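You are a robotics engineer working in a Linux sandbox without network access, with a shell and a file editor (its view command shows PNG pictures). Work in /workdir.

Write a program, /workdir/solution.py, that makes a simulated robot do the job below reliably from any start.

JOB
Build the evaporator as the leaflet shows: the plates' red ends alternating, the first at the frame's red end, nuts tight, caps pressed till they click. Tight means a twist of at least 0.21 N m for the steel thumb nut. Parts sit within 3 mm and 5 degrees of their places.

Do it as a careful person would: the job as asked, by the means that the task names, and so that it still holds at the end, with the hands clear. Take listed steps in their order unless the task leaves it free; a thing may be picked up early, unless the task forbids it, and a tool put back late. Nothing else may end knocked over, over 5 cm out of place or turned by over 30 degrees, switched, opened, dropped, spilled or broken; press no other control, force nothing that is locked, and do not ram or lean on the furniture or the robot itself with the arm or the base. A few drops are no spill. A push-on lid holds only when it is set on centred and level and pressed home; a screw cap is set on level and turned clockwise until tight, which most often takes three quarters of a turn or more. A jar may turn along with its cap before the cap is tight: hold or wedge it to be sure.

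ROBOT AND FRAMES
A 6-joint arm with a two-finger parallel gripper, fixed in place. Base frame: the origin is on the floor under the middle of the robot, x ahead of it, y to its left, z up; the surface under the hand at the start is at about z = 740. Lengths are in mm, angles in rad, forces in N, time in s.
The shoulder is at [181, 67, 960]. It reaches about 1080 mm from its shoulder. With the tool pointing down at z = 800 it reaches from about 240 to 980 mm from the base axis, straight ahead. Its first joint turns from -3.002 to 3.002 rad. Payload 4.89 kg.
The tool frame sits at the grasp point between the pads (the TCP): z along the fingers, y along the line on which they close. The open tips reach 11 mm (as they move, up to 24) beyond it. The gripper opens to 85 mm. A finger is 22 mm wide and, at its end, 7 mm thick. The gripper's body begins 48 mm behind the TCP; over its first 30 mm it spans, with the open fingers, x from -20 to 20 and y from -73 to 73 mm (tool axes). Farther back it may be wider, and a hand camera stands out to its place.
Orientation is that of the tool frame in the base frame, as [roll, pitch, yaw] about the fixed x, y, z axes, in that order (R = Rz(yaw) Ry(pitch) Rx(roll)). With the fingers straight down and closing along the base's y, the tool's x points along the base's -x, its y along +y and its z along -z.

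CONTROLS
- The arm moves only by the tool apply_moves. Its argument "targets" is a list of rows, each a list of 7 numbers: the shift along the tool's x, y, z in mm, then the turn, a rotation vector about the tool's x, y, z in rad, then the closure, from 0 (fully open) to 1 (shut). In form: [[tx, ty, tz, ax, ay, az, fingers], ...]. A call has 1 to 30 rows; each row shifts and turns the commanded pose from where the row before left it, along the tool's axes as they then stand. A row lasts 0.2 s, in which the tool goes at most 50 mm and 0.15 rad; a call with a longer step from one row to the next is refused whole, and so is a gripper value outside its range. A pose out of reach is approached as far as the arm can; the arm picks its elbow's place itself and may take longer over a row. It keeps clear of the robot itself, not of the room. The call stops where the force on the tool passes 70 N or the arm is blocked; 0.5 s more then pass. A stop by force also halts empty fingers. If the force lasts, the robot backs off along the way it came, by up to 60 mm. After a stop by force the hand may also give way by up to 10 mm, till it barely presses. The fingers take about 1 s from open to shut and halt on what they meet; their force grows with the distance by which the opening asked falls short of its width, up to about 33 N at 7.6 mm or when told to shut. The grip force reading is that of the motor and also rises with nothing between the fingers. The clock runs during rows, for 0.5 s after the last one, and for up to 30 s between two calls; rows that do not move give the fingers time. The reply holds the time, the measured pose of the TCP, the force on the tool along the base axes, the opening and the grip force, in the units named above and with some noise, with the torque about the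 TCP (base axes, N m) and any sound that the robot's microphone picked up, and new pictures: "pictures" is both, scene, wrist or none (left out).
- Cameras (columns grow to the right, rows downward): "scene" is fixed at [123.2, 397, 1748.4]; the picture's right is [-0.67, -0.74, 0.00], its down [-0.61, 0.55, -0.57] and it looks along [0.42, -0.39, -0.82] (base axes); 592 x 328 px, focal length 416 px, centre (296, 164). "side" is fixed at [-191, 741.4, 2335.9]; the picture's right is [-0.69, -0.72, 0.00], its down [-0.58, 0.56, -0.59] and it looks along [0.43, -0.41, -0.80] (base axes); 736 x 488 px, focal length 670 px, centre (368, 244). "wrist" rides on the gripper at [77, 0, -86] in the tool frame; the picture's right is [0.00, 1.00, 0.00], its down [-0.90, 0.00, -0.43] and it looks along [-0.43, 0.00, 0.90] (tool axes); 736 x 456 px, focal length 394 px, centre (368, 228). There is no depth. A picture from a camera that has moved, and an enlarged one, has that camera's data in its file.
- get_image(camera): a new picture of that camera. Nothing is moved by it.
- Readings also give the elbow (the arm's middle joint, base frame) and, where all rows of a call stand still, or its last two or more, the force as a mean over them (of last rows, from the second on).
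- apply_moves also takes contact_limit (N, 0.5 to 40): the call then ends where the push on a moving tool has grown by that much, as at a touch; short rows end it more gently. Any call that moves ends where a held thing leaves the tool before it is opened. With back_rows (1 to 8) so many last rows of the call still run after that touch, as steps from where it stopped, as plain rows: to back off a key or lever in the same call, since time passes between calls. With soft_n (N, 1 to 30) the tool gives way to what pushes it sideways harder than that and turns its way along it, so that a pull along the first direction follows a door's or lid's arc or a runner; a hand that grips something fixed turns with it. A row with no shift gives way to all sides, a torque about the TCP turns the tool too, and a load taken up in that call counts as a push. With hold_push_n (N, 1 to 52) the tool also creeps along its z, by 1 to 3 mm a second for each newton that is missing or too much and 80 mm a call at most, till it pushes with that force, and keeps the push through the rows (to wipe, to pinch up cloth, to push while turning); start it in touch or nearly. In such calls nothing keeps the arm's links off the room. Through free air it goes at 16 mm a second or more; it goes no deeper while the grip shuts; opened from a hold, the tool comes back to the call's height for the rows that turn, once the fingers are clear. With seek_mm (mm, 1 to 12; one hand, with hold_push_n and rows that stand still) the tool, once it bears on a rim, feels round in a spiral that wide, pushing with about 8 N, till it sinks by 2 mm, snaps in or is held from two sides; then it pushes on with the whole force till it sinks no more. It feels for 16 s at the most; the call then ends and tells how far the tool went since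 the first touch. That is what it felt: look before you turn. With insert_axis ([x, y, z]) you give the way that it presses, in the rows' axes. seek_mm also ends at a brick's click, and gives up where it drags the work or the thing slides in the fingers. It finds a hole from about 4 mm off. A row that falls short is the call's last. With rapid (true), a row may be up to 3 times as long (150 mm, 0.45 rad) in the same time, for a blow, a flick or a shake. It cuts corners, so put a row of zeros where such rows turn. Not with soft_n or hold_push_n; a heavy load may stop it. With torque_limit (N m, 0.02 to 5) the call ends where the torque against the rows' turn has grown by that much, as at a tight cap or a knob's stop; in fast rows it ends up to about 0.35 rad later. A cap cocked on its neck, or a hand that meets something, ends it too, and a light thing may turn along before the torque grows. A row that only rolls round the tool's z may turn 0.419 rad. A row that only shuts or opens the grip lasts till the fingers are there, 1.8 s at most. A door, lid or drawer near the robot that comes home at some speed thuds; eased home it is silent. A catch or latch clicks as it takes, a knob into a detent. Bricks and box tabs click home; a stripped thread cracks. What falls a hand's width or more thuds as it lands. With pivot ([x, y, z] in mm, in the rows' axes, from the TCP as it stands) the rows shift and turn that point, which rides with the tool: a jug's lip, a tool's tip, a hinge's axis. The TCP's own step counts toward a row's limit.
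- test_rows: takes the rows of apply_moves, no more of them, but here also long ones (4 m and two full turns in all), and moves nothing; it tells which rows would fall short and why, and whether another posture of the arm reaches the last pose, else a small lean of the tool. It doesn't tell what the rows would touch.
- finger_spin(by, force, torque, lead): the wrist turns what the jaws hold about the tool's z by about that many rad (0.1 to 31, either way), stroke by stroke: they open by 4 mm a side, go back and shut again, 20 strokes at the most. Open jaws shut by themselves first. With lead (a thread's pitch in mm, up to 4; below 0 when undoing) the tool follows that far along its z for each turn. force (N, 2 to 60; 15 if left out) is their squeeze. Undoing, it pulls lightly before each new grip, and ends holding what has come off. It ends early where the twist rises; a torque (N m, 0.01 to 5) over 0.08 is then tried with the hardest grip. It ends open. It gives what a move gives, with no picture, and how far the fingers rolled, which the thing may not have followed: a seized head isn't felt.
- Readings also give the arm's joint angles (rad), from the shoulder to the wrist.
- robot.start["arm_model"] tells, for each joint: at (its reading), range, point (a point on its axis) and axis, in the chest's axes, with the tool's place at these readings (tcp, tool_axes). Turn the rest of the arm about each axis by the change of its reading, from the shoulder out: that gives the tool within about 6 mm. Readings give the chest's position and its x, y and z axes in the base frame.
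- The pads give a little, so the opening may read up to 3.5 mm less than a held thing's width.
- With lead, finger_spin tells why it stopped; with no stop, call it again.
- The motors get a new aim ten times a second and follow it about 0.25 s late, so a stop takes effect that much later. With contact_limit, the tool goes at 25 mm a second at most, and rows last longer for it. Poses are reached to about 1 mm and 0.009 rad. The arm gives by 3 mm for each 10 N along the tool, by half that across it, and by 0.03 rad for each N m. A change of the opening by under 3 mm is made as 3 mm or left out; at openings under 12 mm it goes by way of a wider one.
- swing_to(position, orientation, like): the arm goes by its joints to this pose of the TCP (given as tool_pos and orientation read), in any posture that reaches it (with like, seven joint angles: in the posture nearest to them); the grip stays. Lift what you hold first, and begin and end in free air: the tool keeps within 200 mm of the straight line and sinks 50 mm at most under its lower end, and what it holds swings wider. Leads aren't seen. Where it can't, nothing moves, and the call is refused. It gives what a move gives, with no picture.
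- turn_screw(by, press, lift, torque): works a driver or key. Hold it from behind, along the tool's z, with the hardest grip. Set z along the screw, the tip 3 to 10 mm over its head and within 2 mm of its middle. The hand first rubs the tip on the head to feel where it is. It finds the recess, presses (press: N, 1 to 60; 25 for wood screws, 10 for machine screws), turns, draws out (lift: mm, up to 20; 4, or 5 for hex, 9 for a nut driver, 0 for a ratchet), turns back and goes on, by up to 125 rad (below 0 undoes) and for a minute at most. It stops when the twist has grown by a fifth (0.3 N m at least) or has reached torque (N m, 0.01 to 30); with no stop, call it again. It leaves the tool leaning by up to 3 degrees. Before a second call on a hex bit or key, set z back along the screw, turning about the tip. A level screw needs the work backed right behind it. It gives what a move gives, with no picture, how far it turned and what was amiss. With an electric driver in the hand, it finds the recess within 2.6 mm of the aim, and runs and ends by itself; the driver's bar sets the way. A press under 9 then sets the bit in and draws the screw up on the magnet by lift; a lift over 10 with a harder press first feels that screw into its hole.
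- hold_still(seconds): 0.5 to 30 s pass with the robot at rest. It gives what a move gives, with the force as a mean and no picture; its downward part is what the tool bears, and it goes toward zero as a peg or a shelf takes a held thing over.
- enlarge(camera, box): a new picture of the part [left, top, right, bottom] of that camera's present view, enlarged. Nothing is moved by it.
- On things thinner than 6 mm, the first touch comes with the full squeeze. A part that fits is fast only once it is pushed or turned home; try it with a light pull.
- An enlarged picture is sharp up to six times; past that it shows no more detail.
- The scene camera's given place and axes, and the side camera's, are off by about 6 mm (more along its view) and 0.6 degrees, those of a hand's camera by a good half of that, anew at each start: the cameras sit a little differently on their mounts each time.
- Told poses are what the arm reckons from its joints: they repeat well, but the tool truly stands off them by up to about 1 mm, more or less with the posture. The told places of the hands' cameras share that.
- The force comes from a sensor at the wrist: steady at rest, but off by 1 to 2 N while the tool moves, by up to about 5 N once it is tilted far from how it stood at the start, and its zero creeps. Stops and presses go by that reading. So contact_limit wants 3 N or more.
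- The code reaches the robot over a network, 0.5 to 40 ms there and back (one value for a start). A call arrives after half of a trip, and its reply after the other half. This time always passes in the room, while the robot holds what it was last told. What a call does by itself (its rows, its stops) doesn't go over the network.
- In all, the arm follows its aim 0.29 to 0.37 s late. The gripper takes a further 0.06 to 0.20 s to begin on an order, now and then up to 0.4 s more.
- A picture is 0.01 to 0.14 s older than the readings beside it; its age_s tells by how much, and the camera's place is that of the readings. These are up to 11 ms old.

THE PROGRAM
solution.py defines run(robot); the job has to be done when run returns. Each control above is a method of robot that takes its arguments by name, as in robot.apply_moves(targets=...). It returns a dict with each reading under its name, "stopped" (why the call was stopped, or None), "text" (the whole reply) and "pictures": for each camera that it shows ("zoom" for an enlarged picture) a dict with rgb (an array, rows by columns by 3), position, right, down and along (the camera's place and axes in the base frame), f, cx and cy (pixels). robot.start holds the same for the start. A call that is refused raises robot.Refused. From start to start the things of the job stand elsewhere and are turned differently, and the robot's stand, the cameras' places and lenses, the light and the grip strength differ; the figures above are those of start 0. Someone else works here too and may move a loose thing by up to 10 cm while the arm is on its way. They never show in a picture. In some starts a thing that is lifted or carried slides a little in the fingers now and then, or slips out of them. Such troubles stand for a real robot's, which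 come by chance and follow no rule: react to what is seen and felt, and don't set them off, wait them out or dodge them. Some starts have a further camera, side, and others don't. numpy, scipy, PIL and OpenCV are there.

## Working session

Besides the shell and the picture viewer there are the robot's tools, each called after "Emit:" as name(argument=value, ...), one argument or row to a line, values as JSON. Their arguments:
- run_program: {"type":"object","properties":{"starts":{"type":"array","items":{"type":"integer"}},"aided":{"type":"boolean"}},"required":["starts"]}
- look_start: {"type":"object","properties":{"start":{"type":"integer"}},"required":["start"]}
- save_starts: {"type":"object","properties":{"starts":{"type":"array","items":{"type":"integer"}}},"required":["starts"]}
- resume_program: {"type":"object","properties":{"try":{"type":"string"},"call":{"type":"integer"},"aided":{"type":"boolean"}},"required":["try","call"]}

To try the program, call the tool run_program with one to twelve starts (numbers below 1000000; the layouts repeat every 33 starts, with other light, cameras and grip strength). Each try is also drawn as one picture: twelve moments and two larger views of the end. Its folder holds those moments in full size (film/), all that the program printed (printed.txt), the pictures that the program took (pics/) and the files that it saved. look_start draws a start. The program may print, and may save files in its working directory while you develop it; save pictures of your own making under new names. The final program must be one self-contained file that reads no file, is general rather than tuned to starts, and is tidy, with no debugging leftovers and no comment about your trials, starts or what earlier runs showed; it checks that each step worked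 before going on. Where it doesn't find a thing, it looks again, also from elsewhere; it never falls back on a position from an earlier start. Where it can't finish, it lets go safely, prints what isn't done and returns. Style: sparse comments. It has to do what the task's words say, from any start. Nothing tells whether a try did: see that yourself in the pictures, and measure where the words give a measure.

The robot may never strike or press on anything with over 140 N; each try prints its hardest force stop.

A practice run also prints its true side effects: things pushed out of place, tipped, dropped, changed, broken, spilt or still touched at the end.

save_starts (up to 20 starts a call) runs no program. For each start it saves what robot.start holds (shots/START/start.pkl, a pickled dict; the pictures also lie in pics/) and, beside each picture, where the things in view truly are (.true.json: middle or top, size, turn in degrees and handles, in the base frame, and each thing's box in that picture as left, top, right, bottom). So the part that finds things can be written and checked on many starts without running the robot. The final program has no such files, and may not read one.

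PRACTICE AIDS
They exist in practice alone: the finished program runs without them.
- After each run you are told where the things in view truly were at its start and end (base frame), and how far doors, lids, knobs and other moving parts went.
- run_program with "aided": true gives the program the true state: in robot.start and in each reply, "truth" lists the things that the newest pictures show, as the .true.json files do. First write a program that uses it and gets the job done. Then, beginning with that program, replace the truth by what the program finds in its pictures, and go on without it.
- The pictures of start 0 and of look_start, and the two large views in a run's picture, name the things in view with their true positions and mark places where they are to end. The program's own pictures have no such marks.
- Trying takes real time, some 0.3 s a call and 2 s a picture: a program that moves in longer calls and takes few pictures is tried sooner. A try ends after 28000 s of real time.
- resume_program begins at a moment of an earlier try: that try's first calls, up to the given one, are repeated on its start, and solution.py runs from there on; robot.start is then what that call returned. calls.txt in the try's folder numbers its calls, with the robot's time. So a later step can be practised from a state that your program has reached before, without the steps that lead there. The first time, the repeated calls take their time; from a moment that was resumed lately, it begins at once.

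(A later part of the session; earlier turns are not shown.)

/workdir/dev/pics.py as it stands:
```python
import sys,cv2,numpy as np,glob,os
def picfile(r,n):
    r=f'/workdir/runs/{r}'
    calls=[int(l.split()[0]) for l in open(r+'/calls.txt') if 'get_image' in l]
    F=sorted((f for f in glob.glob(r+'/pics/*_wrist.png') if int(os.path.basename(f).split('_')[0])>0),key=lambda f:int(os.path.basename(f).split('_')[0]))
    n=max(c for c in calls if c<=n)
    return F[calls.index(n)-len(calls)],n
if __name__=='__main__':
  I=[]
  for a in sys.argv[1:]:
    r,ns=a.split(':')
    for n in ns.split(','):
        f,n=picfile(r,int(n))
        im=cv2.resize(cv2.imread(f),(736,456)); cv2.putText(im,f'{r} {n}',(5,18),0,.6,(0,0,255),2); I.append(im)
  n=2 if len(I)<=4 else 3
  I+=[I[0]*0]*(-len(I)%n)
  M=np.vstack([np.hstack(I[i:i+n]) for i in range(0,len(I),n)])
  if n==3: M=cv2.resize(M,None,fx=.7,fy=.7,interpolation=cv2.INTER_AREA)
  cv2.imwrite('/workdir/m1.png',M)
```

Emit:
run_program(
  starts=[5,6,7,8,23,27],
)

```text
start 5: the program ran to its end; ended at 1384 s after 938 calls; force stops 0; side effects: none; picture: runs/021_start5/film.png
truly, at the start (base frame, mm): evaporator frame middle [463.0, -546.0, 780.0], turned -127.0 degrees; channel plate middle [511.0, -217.0, 756.0], turned -132.0 degrees; channel plate middle [145.0, -571.0, 756.0], turned -136.0 degrees; channel plate middle [571.0, -274.0, 756.0], turned -133.0 degrees; channel plate middle [203.0, -630.0, 756.0], turned -137.0 degrees; channel plate middle [632.0, -331.0, 756.0], turned -132.0 degrees; channel plate middle [261.0, -689.0, 756.0], turned -136.0 degrees; channel plate middle [692.0, -388.0, 756.0], turned -133.0 degrees; channel plate middle [320.0, -748.0, 756.0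], turned -137.0 degrees; blue pressure plate middle [359.0, -395.0, 756.0], turned -135.0 degrees; steel thumb nut middle [638.0, -50.0, 748.0], turned 66.0 degrees; steel thumb nut middle [712.0, -174.0, 748.0], turned 5.0 degrees; steel thumb nut middle [888.0, -247.0, 748.0], turned -96.0 degrees; steel thumb nut middle [866.0, -402.0, 748.0], turned -179.0 degrees; yellow port cap middle [149.0, -763.0, 749.0], turned 153.0 degrees; yellow port cap middle [80.0, -843.0, 749.0], turned -24.0 degrees
truly, at the end (base frame, mm): evaporator frame middle [463.0, -546.0, 780.0], turned -127.0 degrees; channel plate middle [464.0, -546.0, 766.0], turned -127.0 degrees; channel plate middle [462.0, -546.0, 769.0], turned 53.0 degrees; channel plate middle [463.0, -546.0, 773.0], turned -127.0 degrees; channel plate middle [462.0, -546.0, 777.0], turned 53.0 degrees; channel plate middle [462.0, -546.0, 781.0], turned -127.0 degrees; channel plate middle [463.0, -546.0, 784.0], turned 53.0 degrees; channel plate middle [463.0, -546.0, 788.0], turned -127.0 degrees; channel plate middle [462.0, -546.0, 792.0], turned 53.0 degrees; blue pressure plate middle [462.0, -546.0, 810.0], turned -127.0 degrees; steel thumb nut middle [446.0, -492.0, 808.0], turned 29.0 degrees; steel thumb nut middle [480.0, -600.0, 808.0], turned -12.0 degrees; steel thumb nut middle [406.0, -544.0, 808.0], turned 114.0 degrees; steel thumb nut middle [519.0, -547.0, 808.0], turned 51.0 degrees; yellow port cap middle [409.0, -593.0, 820.0], turned -164.0 degrees; yellow port cap middle [493.0, -483.0, 820.0], turned -70.0 degrees
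The evaporator is built.
938 aims2@78 seek@228 search cap@799+2 search cap@860+2 search cap@882+2 seek@906

start 6: the program ran to its end; ended at 403 s after 291 calls; force stops 0; side effects: none; picture: runs/021_start6/film.png
truly, at the start (base frame, mm): evaporator frame middle [501.0, -438.0, 780.0], turned -147.0 degrees; channel plate middle [539.0, -96.0, 756.0], turned -134.0 degrees; channel plate middle [209.0, -491.0, 756.0], turned -143.0 degrees; channel plate middle [597.0, -156.0, 756.0], turned -135.0 degrees; channel plate middle [261.0, -556.0, 756.0], turned -144.0 degrees; channel plate middle [655.0, -216.0, 756.0], turned -134.0 degrees; channel plate middle [313.0, -621.0, 756.0], turned -143.0 degrees; channel plate middle [712.0, -275.0, 756.0], turned -135.0 degrees; channel plate middle [364.0, -686.0, 756.0], turned -144.0 degrees; blue pressure plate middle [371.0, -301.0, 756.0], turned -129.0 degrees; steel thumb nut middle [742.0, 21.0, 748.0], turned -95.0 degrees; steel thumb nut middle [708.0, -46.0, 748.0], turned 68.0 degrees; steel thumb nut middle [830.0, -182.0, 748.0], turned -94.0 degrees; steel thumb nut middle [798.0, -377.0, 748.0], turned -143.0 degrees; yellow port cap middle [117.0, -626.0, 749.0], turned -68.0 degrees; yellow port cap middle [139.0, -739.0, 749.0], turned -76.0 degrees
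truly, at the end (base frame, mm): evaporator frame middle [501.0, -438.0, 780.0], turned -147.0 degrees; channel plate middle [501.0, -438.0, 766.0], turned -147.0 degrees; channel plate middle [500.0, -438.0, 770.0], turned 33.0 degrees; channel plate middle [500.0, -439.0, 774.0], turned -147.0 degrees; channel plate middle [500.0, -437.0, 778.0], turned 33.0 degrees; channel plate middle [501.0, -438.0, 782.0], turned -147.0 degrees; channel plate middle [501.0, -437.0, 786.0], turned 33.0 degrees; channel plate middle [501.0, -438.0, 790.0], turned -147.0 degrees; channel plate middle [461.0, -575.0, 750.0], turned 34.0 degrees; blue pressure plate middle [371.0, -301.0, 756.0], turned -129.0 degrees; steel thumb nut middle [742.0, 21.0, 748.0], turned -95.0 degrees; steel thumb nut middle [708.0, -46.0, 748.0], turned 68.0 degrees; steel thumb nut middle [830.0, -182.0, 748.0], turned -94.0 degrees; steel thumb nut middle [798.0, -377.0, 748.0], turned -143.0 degrees; yellow port cap middle [117.0, -626.0, 749.0], turned -68.0 degrees; yellow port cap middle [139.0, -739.0, 749.0], turned -76.0 degrees
Stopped: no channel plate could be picked up. Not done: plate 8, the pressure plate, nut 1, nut 2, nut 3, nut 4, tightening the nuts, cap 1, cap 2, cap 3, cap 4.
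291 aims2@80 aims2@175 slip chann@214 seated False@224 search chann@224+2 miss chann@228 search chann@228+2 miss chann@232 search chann@232+2 miss chann@236 search chann@236+2 miss chann@240 search chann@240+2 miss chann@244 search chann@244+2 miss chann@248 search chann@248+2 miss chann@252 search chann@252+2 miss chann@256 search chann@256+2 miss chann@260 search chann@260+2 miss chann@264 search chann@264+2 miss chann@268 search chann@268+2 miss chann@272 search chann@272+2 miss chann@276 search chann@276+2 miss chann@280 search chann@280+2 miss chann@284 search chann@284+2 miss chann@288

start 7: the program ran to its end; ended at 1211 s after 820 calls; force stops 0; side effects: none; picture: runs/021_start7/film.png
truly, at the start (base frame, mm): evaporator frame middle [494.0, -548.0, 780.0], turned -144.0 degrees; channel plate middle [545.0, -215.0, 756.0], turned -137.0 degrees; channel plate middle [132.0, -601.0, 756.0], turned -133.0 degrees; channel plate middle [601.0, -277.0, 756.0], turned -138.0 degrees; channel plate middle [194.0, -656.0, 756.0], turned -134.0 degrees; channel plate middle [656.0, -338.0, 756.0], turned -137.0 degrees; channel plate middle [256.0, -712.0, 756.0], turned -133.0 degrees; channel plate middle [711.0, -400.0, 756.0], turned -138.0 degrees; channel plate middle [318.0, -767.0, 756.0], turned -134.0 degrees; blue pressure plate middle [362.0, -402.0, 756.0], turned -131.0 degrees; steel thumb nut middle [676.0, -129.0, 748.0], turned -71.0 degrees; steel thumb nut middle [803.0, -170.0, 748.0], turned -79.0 degrees; steel thumb nut middle [712.0, -176.0, 748.0], turned -142.0 degrees; steel thumb nut middle [861.0, -298.0, 748.0], turned 146.0 degrees; yellow port cap middle [-7.0, -739.0, 749.0], turned 140.0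 degrees; yellow port cap middle [77.0, -847.0, 749.0], turned -122.0 degrees
truly, at the end (base frame, mm): evaporator frame middle [494.0, -548.0, 780.0], turned -144.0 degrees; channel plate middle [494.0, -547.0, 766.0], turned -144.0 degrees; channel plate middle [494.0, -548.0, 769.0], turned 36.0 degrees; channel plate middle [494.0, -547.0, 773.0], turned -143.0 degrees; channel plate middle [493.0, -548.0, 777.0], turned 36.0 degrees; channel plate middle [494.0, -548.0, 781.0], turned -143.0 degrees; channel plate middle [493.0, -547.0, 785.0], turned 37.0 degrees; channel plate middle [493.0, -547.0, 789.0], turned -144.0 degrees; channel plate middle [493.0, -548.0, 793.0], turned 37.0 degrees; blue pressure plate middle [493.0, -548.0, 811.0], turned -144.0 degrees; steel thumb nut middle [493.0, -491.0, 808.0], turned -104.0 degrees; steel thumb nut middle [440.0, -530.0, 808.0], turned -123.0 degrees; steel thumb nut middle [495.0, -604.0, 808.0], turned 142.0 degrees; steel thumb nut middle [548.0, -565.0, 808.0], turned 33.0 degrees; yellow port cap middle [430.0, -578.0, 820.0], turned 177.0 degrees; yellow port cap middle [541.0, -496.0, 820.0], turned -65.0 degrees
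The evaporator is built.
820 aims2@173 miss nut@309 search nut@309+2

start 8: the program ran to its end; ended at 1387 s after 903 calls; force stops 0; side effects: none; picture: runs/021_start8/film.png
truly, at the start (base frame, mm): evaporator frame middle [544.0, -544.0, 780.0], turned -126.0 degrees; channel plate middle [588.0, -216.0, 756.0], turned -125.0 degrees; channel plate middle [199.0, -561.0, 756.0], turned -138.0 degrees; channel plate middle [655.0, -265.0, 756.0], turned -126.0 degrees; channel plate middle [256.0, -621.0, 756.0], turned -139.0 degrees; channel plate middle [722.0, -314.0, 756.0], turned -125.0 degrees; channel plate middle [313.0, -682.0, 756.0], turned -138.0 degrees; channel plate middle [789.0, -363.0, 756.0], turned -126.0 degrees; channel plate middle [370.0, -742.0, 756.0], turned -139.0 degrees; blue pressure plate middle [441.0, -422.0, 756.0], turned -131.0 degrees; steel thumb nut middle [821.0, -110.0, 748.0], turned 134.0 degrees; steel thumb nut middle [721.0, -88.0, 748.0], turned -144.0 degrees; steel thumb nut middle [875.0, -228.0, 748.0], turned 171.0 degrees; steel thumb nut middle [844.0, -503.0, 748.0], turned -69.0 degrees; yellow port cap middle [208.0, -771.0, 749.0], turned 80.0 degrees; yellow port cap middle [90.0, -790.0, 749.0], turned -138.0 degrees
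truly, at the end (base frame, mm): evaporator frame middle [543.0, -544.0, 780.0], turned -126.0 degrees; channel plate middle [543.0, -544.0, 766.0], turned -126.0 degrees; channel plate middle [544.0, -543.0, 769.0], turned 54.0 degrees; channel plate middle [543.0, -543.0, 773.0], turned -126.0 degrees; channel plate middle [543.0, -544.0, 777.0], turned 54.0 degrees; channel plate middle [544.0, -543.0, 785.0], turned 54.0 degrees; channel plate middle [543.0, -544.0, 781.0], turned -126.0 degrees; channel plate middle [544.0, -543.0, 793.0], turned 54.0 degrees; channel plate middle [543.0, -544.0, 789.0], turned -126.0 degrees; blue pressure plate middle [542.0, -544.0, 811.0], turned -126.0 degrees; steel thumb nut middle [561.0, -597.0, 808.0], turned 97.0 degrees; steel thumb nut middle [526.0, -490.0, 808.0], turned -170.0 degrees; steel thumb nut middle [487.0, -543.0, 808.0], turned 135.0 degrees; steel thumb nut middle [600.0, -544.0, 808.0], turned 114.0 degrees; yellow port cap middle [424.0, -405.0, 749.0], turned -58.0 degrees; yellow port cap middle [90.0, -790.0, 749.0], turned -138.0 degrees
Stopped: the cap could not be put in its place. Not done: cap 1, cap 2, cap 3, cap 4.
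903 seek@430 search cap@716+2 search cap@744+2 search cap@770+2 search cap@796+2 search cap@821+2 search cap@847+2 search cap@871+2

start 23: the program ran to its end; ended at 1306 s after 864 calls; force stops 0; side effects: none; picture: runs/021_start23/film.png
truly, at the start (base frame, mm): evaporator frame middle [461.0, -465.0, 780.0], turned -134.0 degrees; channel plate middle [522.0, -106.0, 756.0], turned -134.0 degrees; channel plate middle [127.0, -522.0, 756.0], turned -130.0 degrees; channel plate middle [581.0, -164.0, 756.0], turned -135.0 degrees; channel plate middle [192.0, -575.0, 756.0], turned -131.0 degrees; channel plate middle [640.0, -223.0, 756.0], turned -134.0 degrees; channel plate middle [256.0, -627.0, 756.0], turned -130.0 degrees; channel plate middle [698.0, -282.0, 756.0], turned -135.0 degrees; channel plate middle [320.0, -679.0, 756.0], turned -131.0 degrees; blue pressure plate middle [357.0, -322.0, 756.0], turned -141.0 degrees; steel thumb nut middle [677.0, -14.0, 748.0], turned -56.0 degrees; steel thumb nut middle [726.0, -54.0, 748.0], turned -91.0 degrees; steel thumb nut middle [806.0, -116.0, 748.0], turned 49.0 degrees; steel thumb nut middle [916.0, -312.0, 748.0], turned 63.0 degrees; yellow port cap middle [-61.0, -683.0, 749.0], turned -169.0 degrees; yellow port cap middle [36.0, -767.0, 749.0], turned -21.0 degrees
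truly, at the end (base frame, mm): evaporator frame middle [460.0, -465.0, 780.0], turned -134.0 degrees; channel plate middle [461.0, -464.0, 766.0], turned -134.0 degrees; channel plate middle [461.0, -464.0, 769.0], turned 46.0 degrees; channel plate middle [460.0, -464.0, 773.0], turned -134.0 degrees; channel plate middle [460.0, -464.0, 776.0], turned 46.0 degrees; channel plate middle [460.0, -465.0, 780.0], turned -134.0 degrees; channel plate middle [460.0, -464.0, 784.0], turned 46.0 degrees; channel plate middle [460.0, -465.0, 788.0], turned -134.0 degrees; channel plate middle [460.0, -464.0, 792.0], turned 46.0 degrees; blue pressure plate middle [459.0, -465.0, 810.0], turned -134.0 degrees; steel thumb nut middle [450.0, -409.0, 808.0], turned -98.0 degrees; steel thumb nut middle [470.0, -521.0, 808.0], turned -134.0 degrees; steel thumb nut middle [404.0, -457.0, 808.0], turned -164.0 degrees; steel thumb nut middle [516.0, -473.0, 808.0], turned -121.0 degrees; yellow port cap middle [421.0, -524.0, 820.0], turned -93.0 degrees; yellow port cap middle [497.0, -406.0, 820.0], turned 54.0 degrees
The evaporator is built.
864 seek@468

start 27: the program ran to its end; ended at 1966 s after 1500 calls; force stops 0; side effects: evap nut2 is still touched; picture: runs/021_start27/film.png
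truly, at the start (base frame, mm): evaporator frame middle [427.0, -498.0, 780.0], turned -131.0 degrees; channel plate middle [499.0, -181.0, 756.0], turned -135.0 degrees; channel plate middle [116.0, -551.0, 756.0], turned -136.0 degrees; channel plate middle [556.0, -242.0, 756.0], turned -136.0 degrees; channel plate middle [174.0, -610.0, 756.0], turned -137.0 degrees; channel plate middle [612.0, -302.0, 756.0], turned -135.0 degrees; channel plate middle [233.0, -669.0, 756.0], turned -136.0 degrees; channel plate middle [669.0, -363.0, 756.0], turned -136.0 degrees; channel plate middle [291.0, -728.0, 756.0], turned -137.0 degrees; blue pressure plate middle [290.0, -402.0, 756.0], turned -136.0 degrees; steel thumb nut middle [678.0, -167.0, 748.0], turned -110.0 degrees; steel thumb nut middle [662.0, -89.0, 748.0], turned 42.0 degrees; steel thumb nut middle [737.0, -90.0, 748.0], turned -155.0 degrees; steel thumb nut middle [810.0, -145.0, 748.0], turned 40.0 degrees; yellow port cap middle [54.0, -701.0, 749.0], turned 104.0 degrees; yellow port cap middle [-29.0, -713.0, 749.0], turned 38.0 degrees
truly, at the end (base frame, mm): evaporator frame middle [426.0, -498.0, 780.0], turned -132.0 degrees; channel plate middle [427.0, -497.0, 766.0], turned -131.0 degrees; channel plate middle [426.0, -498.0, 773.0], turned -132.0 degrees; channel plate middle [426.0, -498.0, 769.0], turned 48.0 degrees; channel plate middle [426.0, -497.0, 777.0], turned 48.0 degrees; channel plate middle [426.0, -497.0, 780.0], turned -131.0 degrees; channel plate middle [426.0, -498.0, 784.0], turned 48.0 degrees; channel plate middle [427.0, -498.0, 788.0], turned -132.0 degrees; channel plate middle [426.0, -498.0, 792.0], turned 48.0 degrees; blue pressure plate middle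 [427.0, -498.0, 810.0], turned -132.0 degrees; steel thumb nut middle [439.0, -553.0, 808.0], turned -129.0 degrees; steel thumb nut middle [414.0, -442.0, 808.0], turned 11.0 degrees; steel thumb nut middle [370.0, -492.0, 808.0], turned 47.0 degrees; steel thumb nut middle [483.0, -503.0, 808.0], turned -112.0 degrees; yellow port cap middle [54.0, -701.0, 749.0], turned 104.0 degrees; yellow port cap middle [-29.0, -713.0, 749.0], turned 38.0 degrees
solution.py", line 152, in rows
    self.note(self.robot.apply_moves(targets=rows[i:i + 30], **options))
              ~~~~~~~~~~~~~~~~~~~~~~^^^^^^^^^^^^^^^^^^^^^^^^^^^^^^^^^^^
  File "solution.py", line 1316, in g
    if s.n > 1500: raise TooLong
                   ^^^^^^^^^^^^^
<run_path>.TooLong

1501 aims2@74 slip press@223 search press@226+2 seek@250
```

```bash
cd /workdir && echo ==8; sed -n '/STEP cap 1/,/^\[77/p' runs/021_start8/log.txt | cut -c1-170; echo ==5; grep -n "held" runs/021_start5/log.txt | tail -14 | cut -c1-170; echo ==27;  sed -n '/STEP tightening/,$p' runs/021_start27/log.txt | grep stroke | cut -c1-260 | head -32; echo ==6; sed -n '/^\[20[5-9]/,/^\[232/p' runs/021_start6/log.txt | cut -c1-220
```

```text
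==8
[693 1090.4s] STEP cap 1
[693 1090.4s]  take cap [ 208.4 -770.4  740. ] y0.0 tilt0.0
[702 1101.6s]    held False share 1.00 n 22 firm 5 z 739.9 moved [0.0, 0.0, 0.0] [0. 0. 0.] gap 21.2
[703 1103.6s]  take -> True share 1.00 n 22 firm 5 z 739.9 gap 21.2 lean 0.00 roll 0.02
[705 1106.2s]    held False share 0.95 n 21 firm 4 z 849.5 moved [0.0, 0.0, 0.0] [0. 0. 0.] gap 21.2
[713 1121.0s]    ! {'contact_limit': 4} [424.2, -402.8, 772.6] F [0.5, 0.4, 0.7] gap 21.2 stopped in row 9: the force on the tool changed by as much a {}
[716 1125.4s] PUT ASIDE at [ 424.2 -402.7  873.6]
[718 1128.3s] SEARCHED cap 2 [('cap', '[ 269.  -837.1  740. ] y-0.0 tilt0.0'), ('cap', '[ 405.  -846.3  740. ] y-0.0 tilt0.0'), ('cap', '[  90.2 -789.3  740. ] y0.0 tilt0
[718 1128.3s]  take cap [ 423.3 -403.1  740. ] y0.0 tilt0.0
[728 1138.7s]    held False share 1.00 n 22 firm 5 z 739.8 moved [0.0, 0.0, 0.0] [0. 0. 0.] gap 20.8
[729 1140.7s]  take -> True share 1.00 n 22 firm 5 z 739.8 gap 20.8 lean 0.01 roll -0.04
[731 1142.8s]    held False share 1.00 n 21 firm 4 z 849.2 moved [0.0, 0.0, 0.0] [0. 0. 0.] gap 20.8
[741 1159.4s]    ! {'contact_limit': 4} [424.4, -402.4, 772.5] F [0.5, 0.6, 0.8] gap 20.8 stopped in row 9: the force on the tool changed by as much a {}
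[744 1163.8s] PUT ASIDE at [ 424.  -402.3  874.3]
[746 1166.7s] SEARCHED cap 2 [('cap', '[ 269.  -837.1  740. ] y-0.0 tilt0.0'), ('cap', '[ 405.  -846.3  740. ] y-0.0 tilt0.0'), ('cap', '[  90.2 -789.3  740. ] y0.0 tilt0
[746 1166.7s]  take cap [ 423.3 -402.5  740. ] y0.0 tilt0.0
[759 1180.3s]    held False share 1.00 n 22 firm 5 z 739.9 moved [0.0, 0.0, 0.0] [0. 0. 0.] gap 21.2
[760 1182.3s]  take -> True share 1.00 n 22 firm 5 z 739.9 gap 21.2 lean 0.00 roll -0.04
[762 1184.4s]    held False share 0.95 n 21 firm 4 z 850.3 moved [0.0, 0.0, 0.0] [0. 0. 0.] gap 21.2
[767 1196.0s]    ! {'contact_limit': 4} [424.8, -402.5, 772.8] F [0.5, 0.7, 0.1] gap 21.2 stopped in row 9: the force on the tool changed by as much a {}
[770 1200.4s] PUT ASIDE at [ 424.5 -402.   874.4]
==5
228:[770 1154.0s]    held True share 1.00 n 24 firm 6 z 849.5 moved [-0.06, -0.01, -0.18] [ 0. -0.  0.] gap 21.2
239:[787 1175.4s]    held False share 0.95 n 21 firm 4 z 740.1 moved [0.0, 0.0, 0.0] [0. 0. 0.] gap 21.2
241:[790 1180.1s]    held False share 1.00 n 21 firm 4 z 850.8 moved [0.0, 0.0, 0.0] [0. 0. 0.] gap 21.2
246:[819 1219.9s]    held True share 1.00 n 25 firm 6 z 740.0 moved [0.79, -0.3, -0.0] [-0. -0.  0.] gap 21.2
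248:[822 1224.2s]    held True share 1.00 n 25 firm 6 z 848.9 moved [-0.01, -0.02, -0.08] [ 0. -0.  0.] gap 21.2
259:[845 1252.6s]    held False share 1.00 n 20 firm 4 z 740.2 moved [0.0, 0.0, 0.0] [0. 0. 0.] gap 20.8
261:[848 1258.1s]    held False share 0.71 n 15 firm 1 z 848.7 moved [0.0, 0.0, 0.0] [0. 0. 0.] gap 20.8
266:[871 1291.7s]    held False share 1.00 n 20 firm 4 z 740.2 moved [0.0, 0.0, 0.0] [0. 0. 0.] gap 20.8
268:[874 1295.8s]    held False share 1.00 n 20 firm 4 z 850.1 moved [0.0, 0.0, 0.0] [0. 0. 0.] gap 20.8
273:[897 1329.8s]    held True share 1.00 n 23 firm 5 z 740.4 moved [0.53, 0.09, -0.0] [ 0.  0. -0.] gap 21.6
275:[900 1333.9s]    held True share 1.00 n 23 firm 5 z 850.3 moved [0.05, 0.0, -0.28] [-0.  0. -0.] gap 21.6
279:[907 1344.1s]    ! {'hold_push_n': 8, 'seek_mm': 4} [491.6, -482.8, 843.7] F [-0.9, -0.3, 1.4] gap 21.6 stopped in row 2: it sank and bears again, or is held from t {
287:[924 1364.0s]    held True share 1.00 n 28 firm 7 z 740.0 moved [-0.3, -0.25, 0.0] [-0.  0.  0.] gap 20.8
289:[927 1369.1s]    held True share 1.00 n 28 firm 8 z 848.2 moved [-0.03, -0.01, 0.04] [ 0. -0.  0.] gap 20.8
==27
[516 792.9s]    stroke [0.0, 0.0] to 1.90 [0.04] F 4.5
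[527 813.1s]    stroke [0.0, 0.0] to 1.90 [0.05] F 0.6
[536 833.3s]    stroke [0.0, 0.0] to 1.90 [0.01] F 0.8
[545 851.4s]    stroke [0.0, 0.0] to 1.90 [0.04] F 0.8
[555 870.2s]    stroke [0.0, 0.0] to 1.90 [0.11] F 4.2
[567 891.9s]    stroke [0.0, 0.0] to 1.90 [0.13] F 4.3
[576 909.6s]    stroke [0.0, 0.0] to 1.90 [0.07] F 3.5
[585 928.2s]    stroke [0.0, 0.0] to 1.91 [0.03] F 5.9
[612 961.7s]    stroke [0.0, 0.31] to 1.93 [-0.1, 0.21, 0.19, 0.18, 0.19, 0.18, 0.2, 0.23, 0.21, 0.19, 0.21, 0.19, 0.23, 0.23, 0.24, 0.2, 0.23, 0.3, 0.26] F 4.2
[644 1001.6s]    stroke [0.0, 0.35] to 1.98 [-0.1, 0.18, 0.17, 0.17, 0.18, 0.2, 0.19, 0.21, 0.23, 0.22, 0.22, 0.24, 0.23, 0.25, 0.25, 0.26, 0.26, 0.26, 0.33, 0.24, 0.22, 0.18] F 4.6
[654 1021.0s]    stroke [0.0, 0.0] to 1.89 [0.12] F 3.1
[666 1042.6s]    stroke [0.0, 0.0] to 1.90 [0.14] F 3.8
[721 1101.0s]    stroke [0.29, 0.31] to 1.94 [0.23, 0.12, 0.01, 0.33, 0.27, 0.22, 0.16, 0.1, 0.08, 0.0, 0.23, 0.34, 0.26, 0.2, 0.15, 0.09, 0.06, -0.03, 0.22, 0.29, 0.24, 0.17, 0.16, 0.08, 0.01, -0.05, 0.29, 0.23, 0.24, 0.17, 0.15, 0.09, 0.03, -0.01, 0.33, 0.27
[770 1153.0s]    stroke [0.25, 0.29] to 1.94 [0.17, 0.06, 0.29, 0.24, 0.16, 0.06, 0.32, 0.26, 0.23, 0.18, 0.14, 0.09, 0.05, 0.06, 0.33, 0.26, 0.19, 0.17, 0.11, 0.08, 0.03, 0.13, 0.32, 0.26, 0.2, 0.17, 0.11, 0.07, 0.01, 0.17, 0.33, 0.27, 0.2, 0.17, 0.11, 0.08, 
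[824 1212.2s]    stroke [0.34, 0.4] to 1.94 [-0.1, 0.25, 0.31, 0.29, 0.3, 0.33, 0.3, 0.3, 0.37, 0.33, 0.35, 0.36, 0.33, 0.31, 0.26, 0.21, 0.17, 0.14, 0.09, -0.01, 0.19, 0.35, 0.32, 0.39, 0.36, 0.26, 0.23, 0.19, 0.11, 0.08, 0.05, 0.08, 0.33, 0.19, 0.24, 0.19, 0
[884 1277.9s]    stroke [0.35, 0.39] to 1.94 [-0.13, 0.25, 0.28, 0.25, 0.26, 0.29, 0.31, 0.3, 0.3, 0.31, 0.26, 0.29, 0.31, 0.3, 0.3, 0.29, 0.31, 0.29, 0.25, 0.22, 0.17, 0.1, 0.08, 0.03, 0.17, 0.34, 0.33, 0.35, 0.31, 0.26, 0.23, 0.12, 0.14, 0.11, 0.05, -0.02, 0
[941 1340.5s]    stroke [0.28, 0.3] to 1.94 [0.22, 0.16, 0.0, 0.33, 0.26, 0.21, 0.18, 0.11, 0.07, -0.01, 0.23, 0.33, 0.25, 0.22, 0.17, 0.11, 0.06, 0.01, 0.24, 0.3, 0.25, 0.2, 0.16, 0.11, 0.06, -0.01, 0.28, 0.26, 0.23, 0.17, 0.15, 0.09, 0.07, 0.0, 0.31, 0.28, 0
[993 1396.9s]    stroke [0.25, 0.35] to 1.93 [0.14, 0.03, 0.23, 0.26, 0.16, 0.05, 0.34, 0.28, 0.22, 0.19, 0.13, 0.11, 0.05, 0.1, 0.36, 0.24, 0.21, 0.2, 0.11, 0.09, 0.03, 0.14, 0.31, 0.25, 0.22, 0.18, 0.08, 0.07, -0.01, 0.15, 0.29, 0.17, 0.22, 0.19, 0.11, 0.07,
[1027 1436.5s]    stroke [0.2, 0.24] to 1.94 [0.09, 0.2, 0.25, 0.16, 0.07, 0.23, 0.27, 0.14, 0.08, 0.23, 0.25, 0.17, 0.07, 0.25, 0.24, 0.16, 0.06, 0.25, 0.24, 0.18, 0.05, 0.29, 0.24, 0.16] F 3.8
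[1059 1474.0s]    stroke [0.26, 0.26] to 1.94 [0.21, 0.13, -0.01, 0.33, 0.23, 0.15, -0.01, 0.3, 0.21, 0.13, 0.03, 0.31, 0.2, 0.12, -0.02, 0.3, 0.14, 0.11, -0.03, 0.3, 0.2, 0.1, -0.01, 0.33] F 5.9
[1091 1511.2s]    stroke [0.26, 0.26] to 1.95 [0.22, 0.12, 0.02, 0.33, 0.22, 0.14, -0.01, 0.33, 0.22, 0.12, -0.01, 0.28, 0.22, 0.12, 0.0, 0.28, 0.19, 0.1, 0.05, 0.28, 0.19, 0.1, 0.09, 0.25] F 5.4
[1140 1564.0s]    stroke [0.26, 0.31] to 1.94 [0.16, 0.07, 0.29, 0.24, 0.17, 0.05, 0.34, 0.28, 0.25, 0.19, 0.14, 0.09, 0.05, 0.1, 0.34, 0.27, 0.21, 0.17, 0.14, 0.07, 0.01, 0.12, 0.32, 0.26, 0.17, 0.17, 0.09, 0.07, 0.02, 0.13, 0.31, 0.26, 0.2, 0.18, 0.12, 0.07,
[1173 1602.5s]    stroke [0.27, 0.28] to 1.94 [0.11, 0.01, 0.28, 0.2, 0.1, 0.06, 0.29, 0.17, 0.1, 0.11, 0.27, 0.18, 0.07, 0.14, 0.28, 0.19, 0.08, 0.15, 0.27, 0.17, 0.09, 0.16, 0.28, 0.2] F 4.5
[1228 1660.7s]    stroke [0.29, 0.32] to 1.93 [0.3, 0.26, 0.22, 0.17, 0.12, 0.08, 0.01, 0.29, 0.33, 0.28, 0.21, 0.19, 0.12, 0.05, -0.01, 0.26, 0.32, 0.25, 0.22, 0.16, 0.11, 0.08, 0.0, 0.22, 0.3, 0.25, 0.2, 0.17, 0.12, 0.09, 0.01, 0.2, 0.31, 0.26, 0.18, 0.17, 0
[1276 1711.9s]    stroke [0.27, 0.32] to 1.94 [0.25, 0.16, 0.0, 0.33, 0.21, 0.14, 0.01, 0.35, 0.26, 0.23, 0.18, 0.13, 0.08, 0.01, 0.26, 0.35, 0.25, 0.25, 0.19, 0.11, 0.08, 0.0, 0.26, 0.31, 0.25, 0.22, 0.11, 0.12, 0.07, 0.0, 0.35, 0.29, 0.23, 0.2, 0.16, 0.12, 0
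[1321 1760.9s]    stroke [0.25, 0.3] to 1.94 [0.18, 0.08, 0.3, 0.25, 0.15, 0.09, 0.32, 0.24, 0.16, 0.04, 0.34, 0.29, 0.22, 0.19, 0.15, 0.09, 0.05, 0.14, 0.35, 0.23, 0.24, 0.18, 0.14, 0.09, 0.02, 0.18, 0.34, 0.27, 0.22, 0.19, 0.14, 0.11, 0.02, 0.25, 0.35, 0.26,
[1374 1816.9s]    stroke [0.3, 0.31] to 1.94 [0.15, 0.0, 0.33, 0.28, 0.25, 0.2, 0.15, 0.1, 0.01, 0.23, 0.34, 0.28, 0.23, 0.19, 0.15, 0.08, 0.01, 0.2, 0.29, 0.29, 0.18, 0.17, 0.11, 0.09, 0.0, 0.19, 0.33, 0.26, 0.19, 0.19, 0.15, 0.09, 0.01, 0.19, 0.33, 0.27, 0.2
[1407 1856.9s]    stroke [0.27, 0.28] to 1.94 [0.16, 0.28, 0.19, 0.06, 0.14, 0.26, 0.19, 0.03, 0.09, 0.27, 0.17, 0.08, 0.15, 0.25, 0.15, 0.06, 0.13, 0.24, 0.18, 0.09, 0.18, 0.29, 0.17, 0.08] F 6.0
[1439 1894.1s]    stroke [0.27, 0.27] to 1.94 [0.22, 0.14, 0.02, 0.34, 0.23, 0.12, 0.01, 0.31, 0.21, 0.12, -0.01, 0.31, 0.2, 0.1, 0.0, 0.26, 0.16, 0.09, 0.03, 0.25, 0.18, 0.08, 0.05, 0.28] F 6.4
[1491 1949.8s]    stroke [0.24, 0.32] to 1.94 [0.15, 0.05, 0.27, 0.25, 0.16, 0.06, 0.32, 0.29, 0.24, 0.19, 0.15, 0.1, 0.06, 0.07, 0.32, 0.26, 0.23, 0.17, 0.12, 0.07, 0.04, 0.09, 0.35, 0.28, 0.22, 0.16, 0.11, 0.06, 0.01, 0.16, 0.32, 0.28, 0.23, 0.17, 0.12, 0.06
    at_once, most[stud] = self.stroke(low, most[stud] > 0.15)
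    TW.clear(); FS.clear(); r = f(); log('   stroke', np.round(r, 2).tolist(), 'to %.2f' % s.arm.roll(s.arm.pose), TW, 'F %.1f' % max(FS)); return r
==6
```

```bash
cd /workdir && python dev/pics.py 021_start8:706,712 021_start6:212,220,226,228
```

```text
(no output)
```

View /workdir/m1.png

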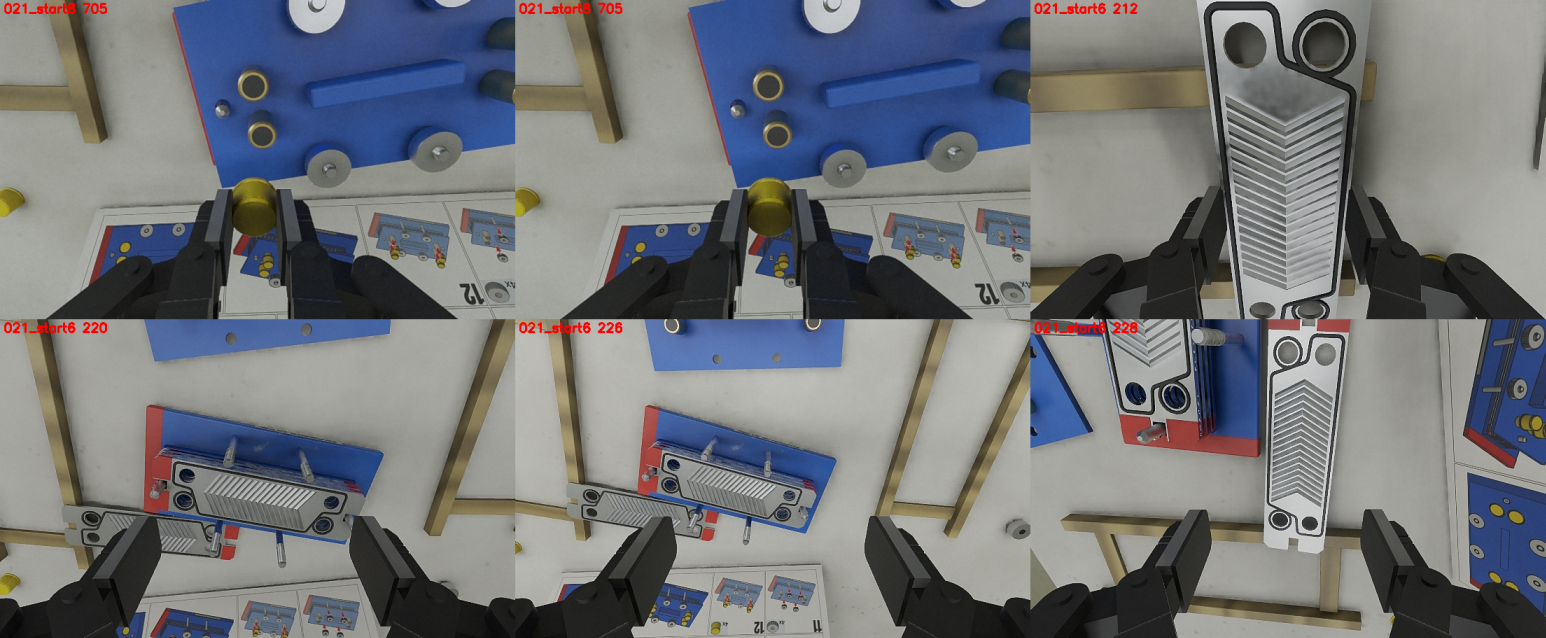

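```bash
cd /workdir && wc -l src/*.py && cat src/a_arm.py
```

```text
  222 src/a_arm.py
  437 src/b_see.py
  641 src/c_job.py
 1300 total
"""Builds the plate evaporator: channel plates, pressure plate, thumb nuts and port caps."""
from contextlib import suppress
from functools import partial
from itertools import chain, permutations, product

import cv2
import numpy as np
from scipy.ndimage import gaussian_filter1d
from scipy.optimize import least_squares
from scipy.spatial.transform import Rotation

TABLE = 740.0
UP = np.array([0.0, 0.0, 1.0])
FULL_GAP = 85.3


class Failed(Exception):
    pass


# ---------------------------------------------------------------- geometry

def vec(*a):
    return np.array(a, float)


def norm(v):
    return float(np.linalg.norm(v))


def unit(v):
    return v / np.maximum(np.linalg.norm(v, axis=-1, keepdims=True), 1e-9)


def rotv(v):
    return Rotation.from_rotvec(v).as_matrix()


def turn_of(R):
    return Rotation.from_matrix(R).as_rotvec()


def rotz(a):
    return rotv(a * UP)


def wrap(a):
    return (a + np.pi) % (2 * np.pi) - np.pi


def down(yaw, pitch=0.0):
    """Tool axes with the fingers down; the camera looks towards yaw, and pitch swings the tips that way."""
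    return rotz(yaw) @ rotv([0, -pitch, 0]) @ np.diag([-1.0, 1.0, -1.0])


class Pose:
    def __init__(self, t, R=np.eye(3)):
        self.t, self.R = np.array(t, float), R

    def __matmul__(self, other):
        return Pose(self.at(other.t), self.R @ other.R)

    def at(self, points):
        return np.asarray(points, float) @ self.R.T + self.t

    def inv(self):
        return Pose(-self.R.T @ self.t, self.R.T)

    def shifted(self, by):
        return Pose(self.t + by, self.R)

    @property
    def yaw(self):
        return float(np.arctan2(self.R[1, 0], self.R[0, 0]))


def flat(x, y, z, yaw=0.0):
    return Pose([x, y, z], rotz(yaw))


def tip_reach(gap):
    """How far the fingertips stand beyond the TCP at an opening."""
    return np.sqrt(57.15 ** 2 - (gap / 2 - 5.2) ** 2) - 33.1


# ---------------------------------------------------------------- the arm

class Arm:
    WRIST_BACK, WRIST_LINK, WRIST_SIDE, STRETCH, ROLL_LIMIT = 242.0, 100.0, 134.0, 813.0, 2.98

    def __init__(self, robot):
        self.robot, self.read = robot, robot.start
        chest = Pose(self.read["chest position"], np.array(self.read["chest axes"], float).T)
        self.base = chest.at(self.read["arm_model"]["point"][0])
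        self.closure = float(np.clip(1 - self.gap / FULL_GAP, 0, 1))
        self.aim = self.pose
        self.sounds = []

    @property
    def pose(self):
        return Pose(self.read["tool_pos"], Rotation.from_euler("xyz", self.read["orientation"]).as_matrix())

    @property
    def gap(self):
        return self.read["finger_gap"]

    @property
    def force(self):
        return np.array(self.read.get("mean force", self.read["force"]), float)

    def bearing(self, point):
        d = point - self.base
        return float(np.arctan2(d[1], d[0]))

    def wrist(self, point, z):
        """The wrist's centre, and the axes that the last joint's angle is counted from."""
        centre = point - self.WRIST_BACK * z
        a = self.bearing(centre) - np.arcsin(min(1.0, self.WRIST_SIDE / norm((centre - self.base)[:2])))
        side = vec(-np.sin(a), np.cos(a), 0)
        out = unit(np.cross(z, side))
        return centre, out, np.cross(out, z), side

    def roll(self, pose):
        _, out, across, _ = self.wrist(pose.t, pose.R[:, 2])
        return float(np.arctan2(pose.R[:, 0] @ across, -pose.R[:, 0] @ out))

    def rolled(self, point, z, roll):
        _, out, across, _ = self.wrist(point, z)
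        x = across * np.sin(roll) - out * np.cos(roll)
        return Pose(point, np.column_stack([x, np.cross(z, x), z]))

    def forearm_end(self, pose):
        centre, out, _, side = self.wrist(pose.t, pose.R[:, 2])
        return centre - self.WRIST_LINK * out - self.WRIST_SIDE * side

    def reaches(self, pose):
        d = self.forearm_end(pose) - self.base
        clear_of_body = norm(d[:2]) > 230 and -1.49 - 0.00079 * norm(d[:2]) < np.arctan2(d[1], d[0]) < 2.05
        return clear_of_body and norm(d) < self.STRETCH and abs(self.roll(pose)) < self.ROLL_LIMIT

    def note(self, reply):
        self.read = reply
        self.sounds += [str(v) for k, v in reply.items() if "sound" in k or "hear" in k]

    def clicked(self):
        return any(word in sound for sound in self.sounds for word in ("click", "snap"))

    def rows(self, rows, **options):
        """Runs rows; tells whether all of them ran in full."""
        rows = [[float(v) for v in row] for row in rows]
        for i in range(0, len(rows), 30):
            self.note(self.robot.apply_moves(targets=rows[i:i + 30], **options))
            if self.read["stopped"] or any(k.startswith("out of reach") for k in self.read):
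                return False
        return True

    def pulled_in(self, pose):
        """The pose, brought towards the robot or round to its front as far as it takes to reach it."""
        inward = unit((self.base - pose.t) * [1, 1, 0])
        nearer = (pose.shifted(d * way) for d in range(0, 320, 8) for way in (inward, np.cross(inward, UP)))
        return next((p for p in nearer if self.reaches(p)), pose)

    def path(self, start, goal, n):
        """Poses along a straight line, with the last joint turning evenly so that it stays in range."""
        z0, z1, r0, r1 = start.R[:, 2], goal.R[:, 2], self.roll(start), self.roll(goal)
        return [self.rolled(start.t + (goal.t - start.t) * s, unit(z0 + (z1 - z0) * s), r0 + (r1 - r0) * s)
                for s in np.arange(1, n) / n] + [goal]

    def leg(self, start, goal, step):
        n = int(max(1, np.ceil(norm(goal.t - start.t) / step)))
        while True:
            path = self.path(start, goal, n)
            steps = [a.inv() @ b for a, b in zip([start] + path, path)]
            rows = [[*s.t, *turn_of(s.R), self.closure] for s in steps]
            most = max(norm(row[3:6]) for row in rows)
            if most < 0.145:
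                return rows
            n = max(n + 1, int(n * most / 0.145))

    def move(self, *goals, step=45.0, gap=None, rest=1, **options):
        if gap is not None:
            self.closure = float(np.clip(1 - gap / FULL_GAP, 0, 1))
        start = self.aim
        rows = [row for a, b in zip((start,) + goals, goals) for row in self.leg(a, b, step)]
        done = self.rows(rows + [[0] * 6 + [self.closure]] * rest, **options)
        goal, now = goals[-1], self.pose
        if not done and "contact_limit" in options and len(goals) == 1:
            way = unit(goal.t - start.t)
            self.aim = Pose(start.t + way * (way @ (now.t - start.t)), goal.R)
        elif not done:
            self.aim = now
        elif options:
            self.aim = goal
        else:
            self.aim = Pose((goal.t + now.t) / 2, rotv(0.3 * turn_of(now.R @ goal.R.T)) @ goal.R)
        return done

    def settle(self, goal, **options):
        """Moves, and repeats the move until the reading agrees with the goal."""
        for slack in (0.4, 0.5, 0.6, 0.7, 0.8, 0.9):
            if not self.move(goal, **options):
                return False
            now = self.pose
            if norm((now.t - goal.t)[:2]) < slack and abs(turn_of(now.R @ goal.R.T)[2]) < 0.0055:
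                break
        return True

    def grip(self, gap):
        self.closure = float(np.clip(1 - gap / FULL_GAP, 0, 1))
        self.rows([[0] * 6 + [self.closure]] * 2)

    def twist(self, angle, **options):
        """Rolls the tool round its own z."""
        n = int(np.ceil(abs(angle) / 0.4))
        done = self.rows([[0, 0, 0, 0, 0, angle / n, self.closure]] * n, **options)
        self.aim = self.aim @ Pose([0, 0, 0], rotz(angle)) if done else self.pose
        return done

    def seek(self):
        """Feels round for a hole straight below, and pushes down into it."""
        self.rows([[0] * 6 + [self.closure]] * 2, hold_push_n=8, seek_mm=4, insert_axis=(-self.pose.R[2]).tolist())
        self.aim = self.pose
```

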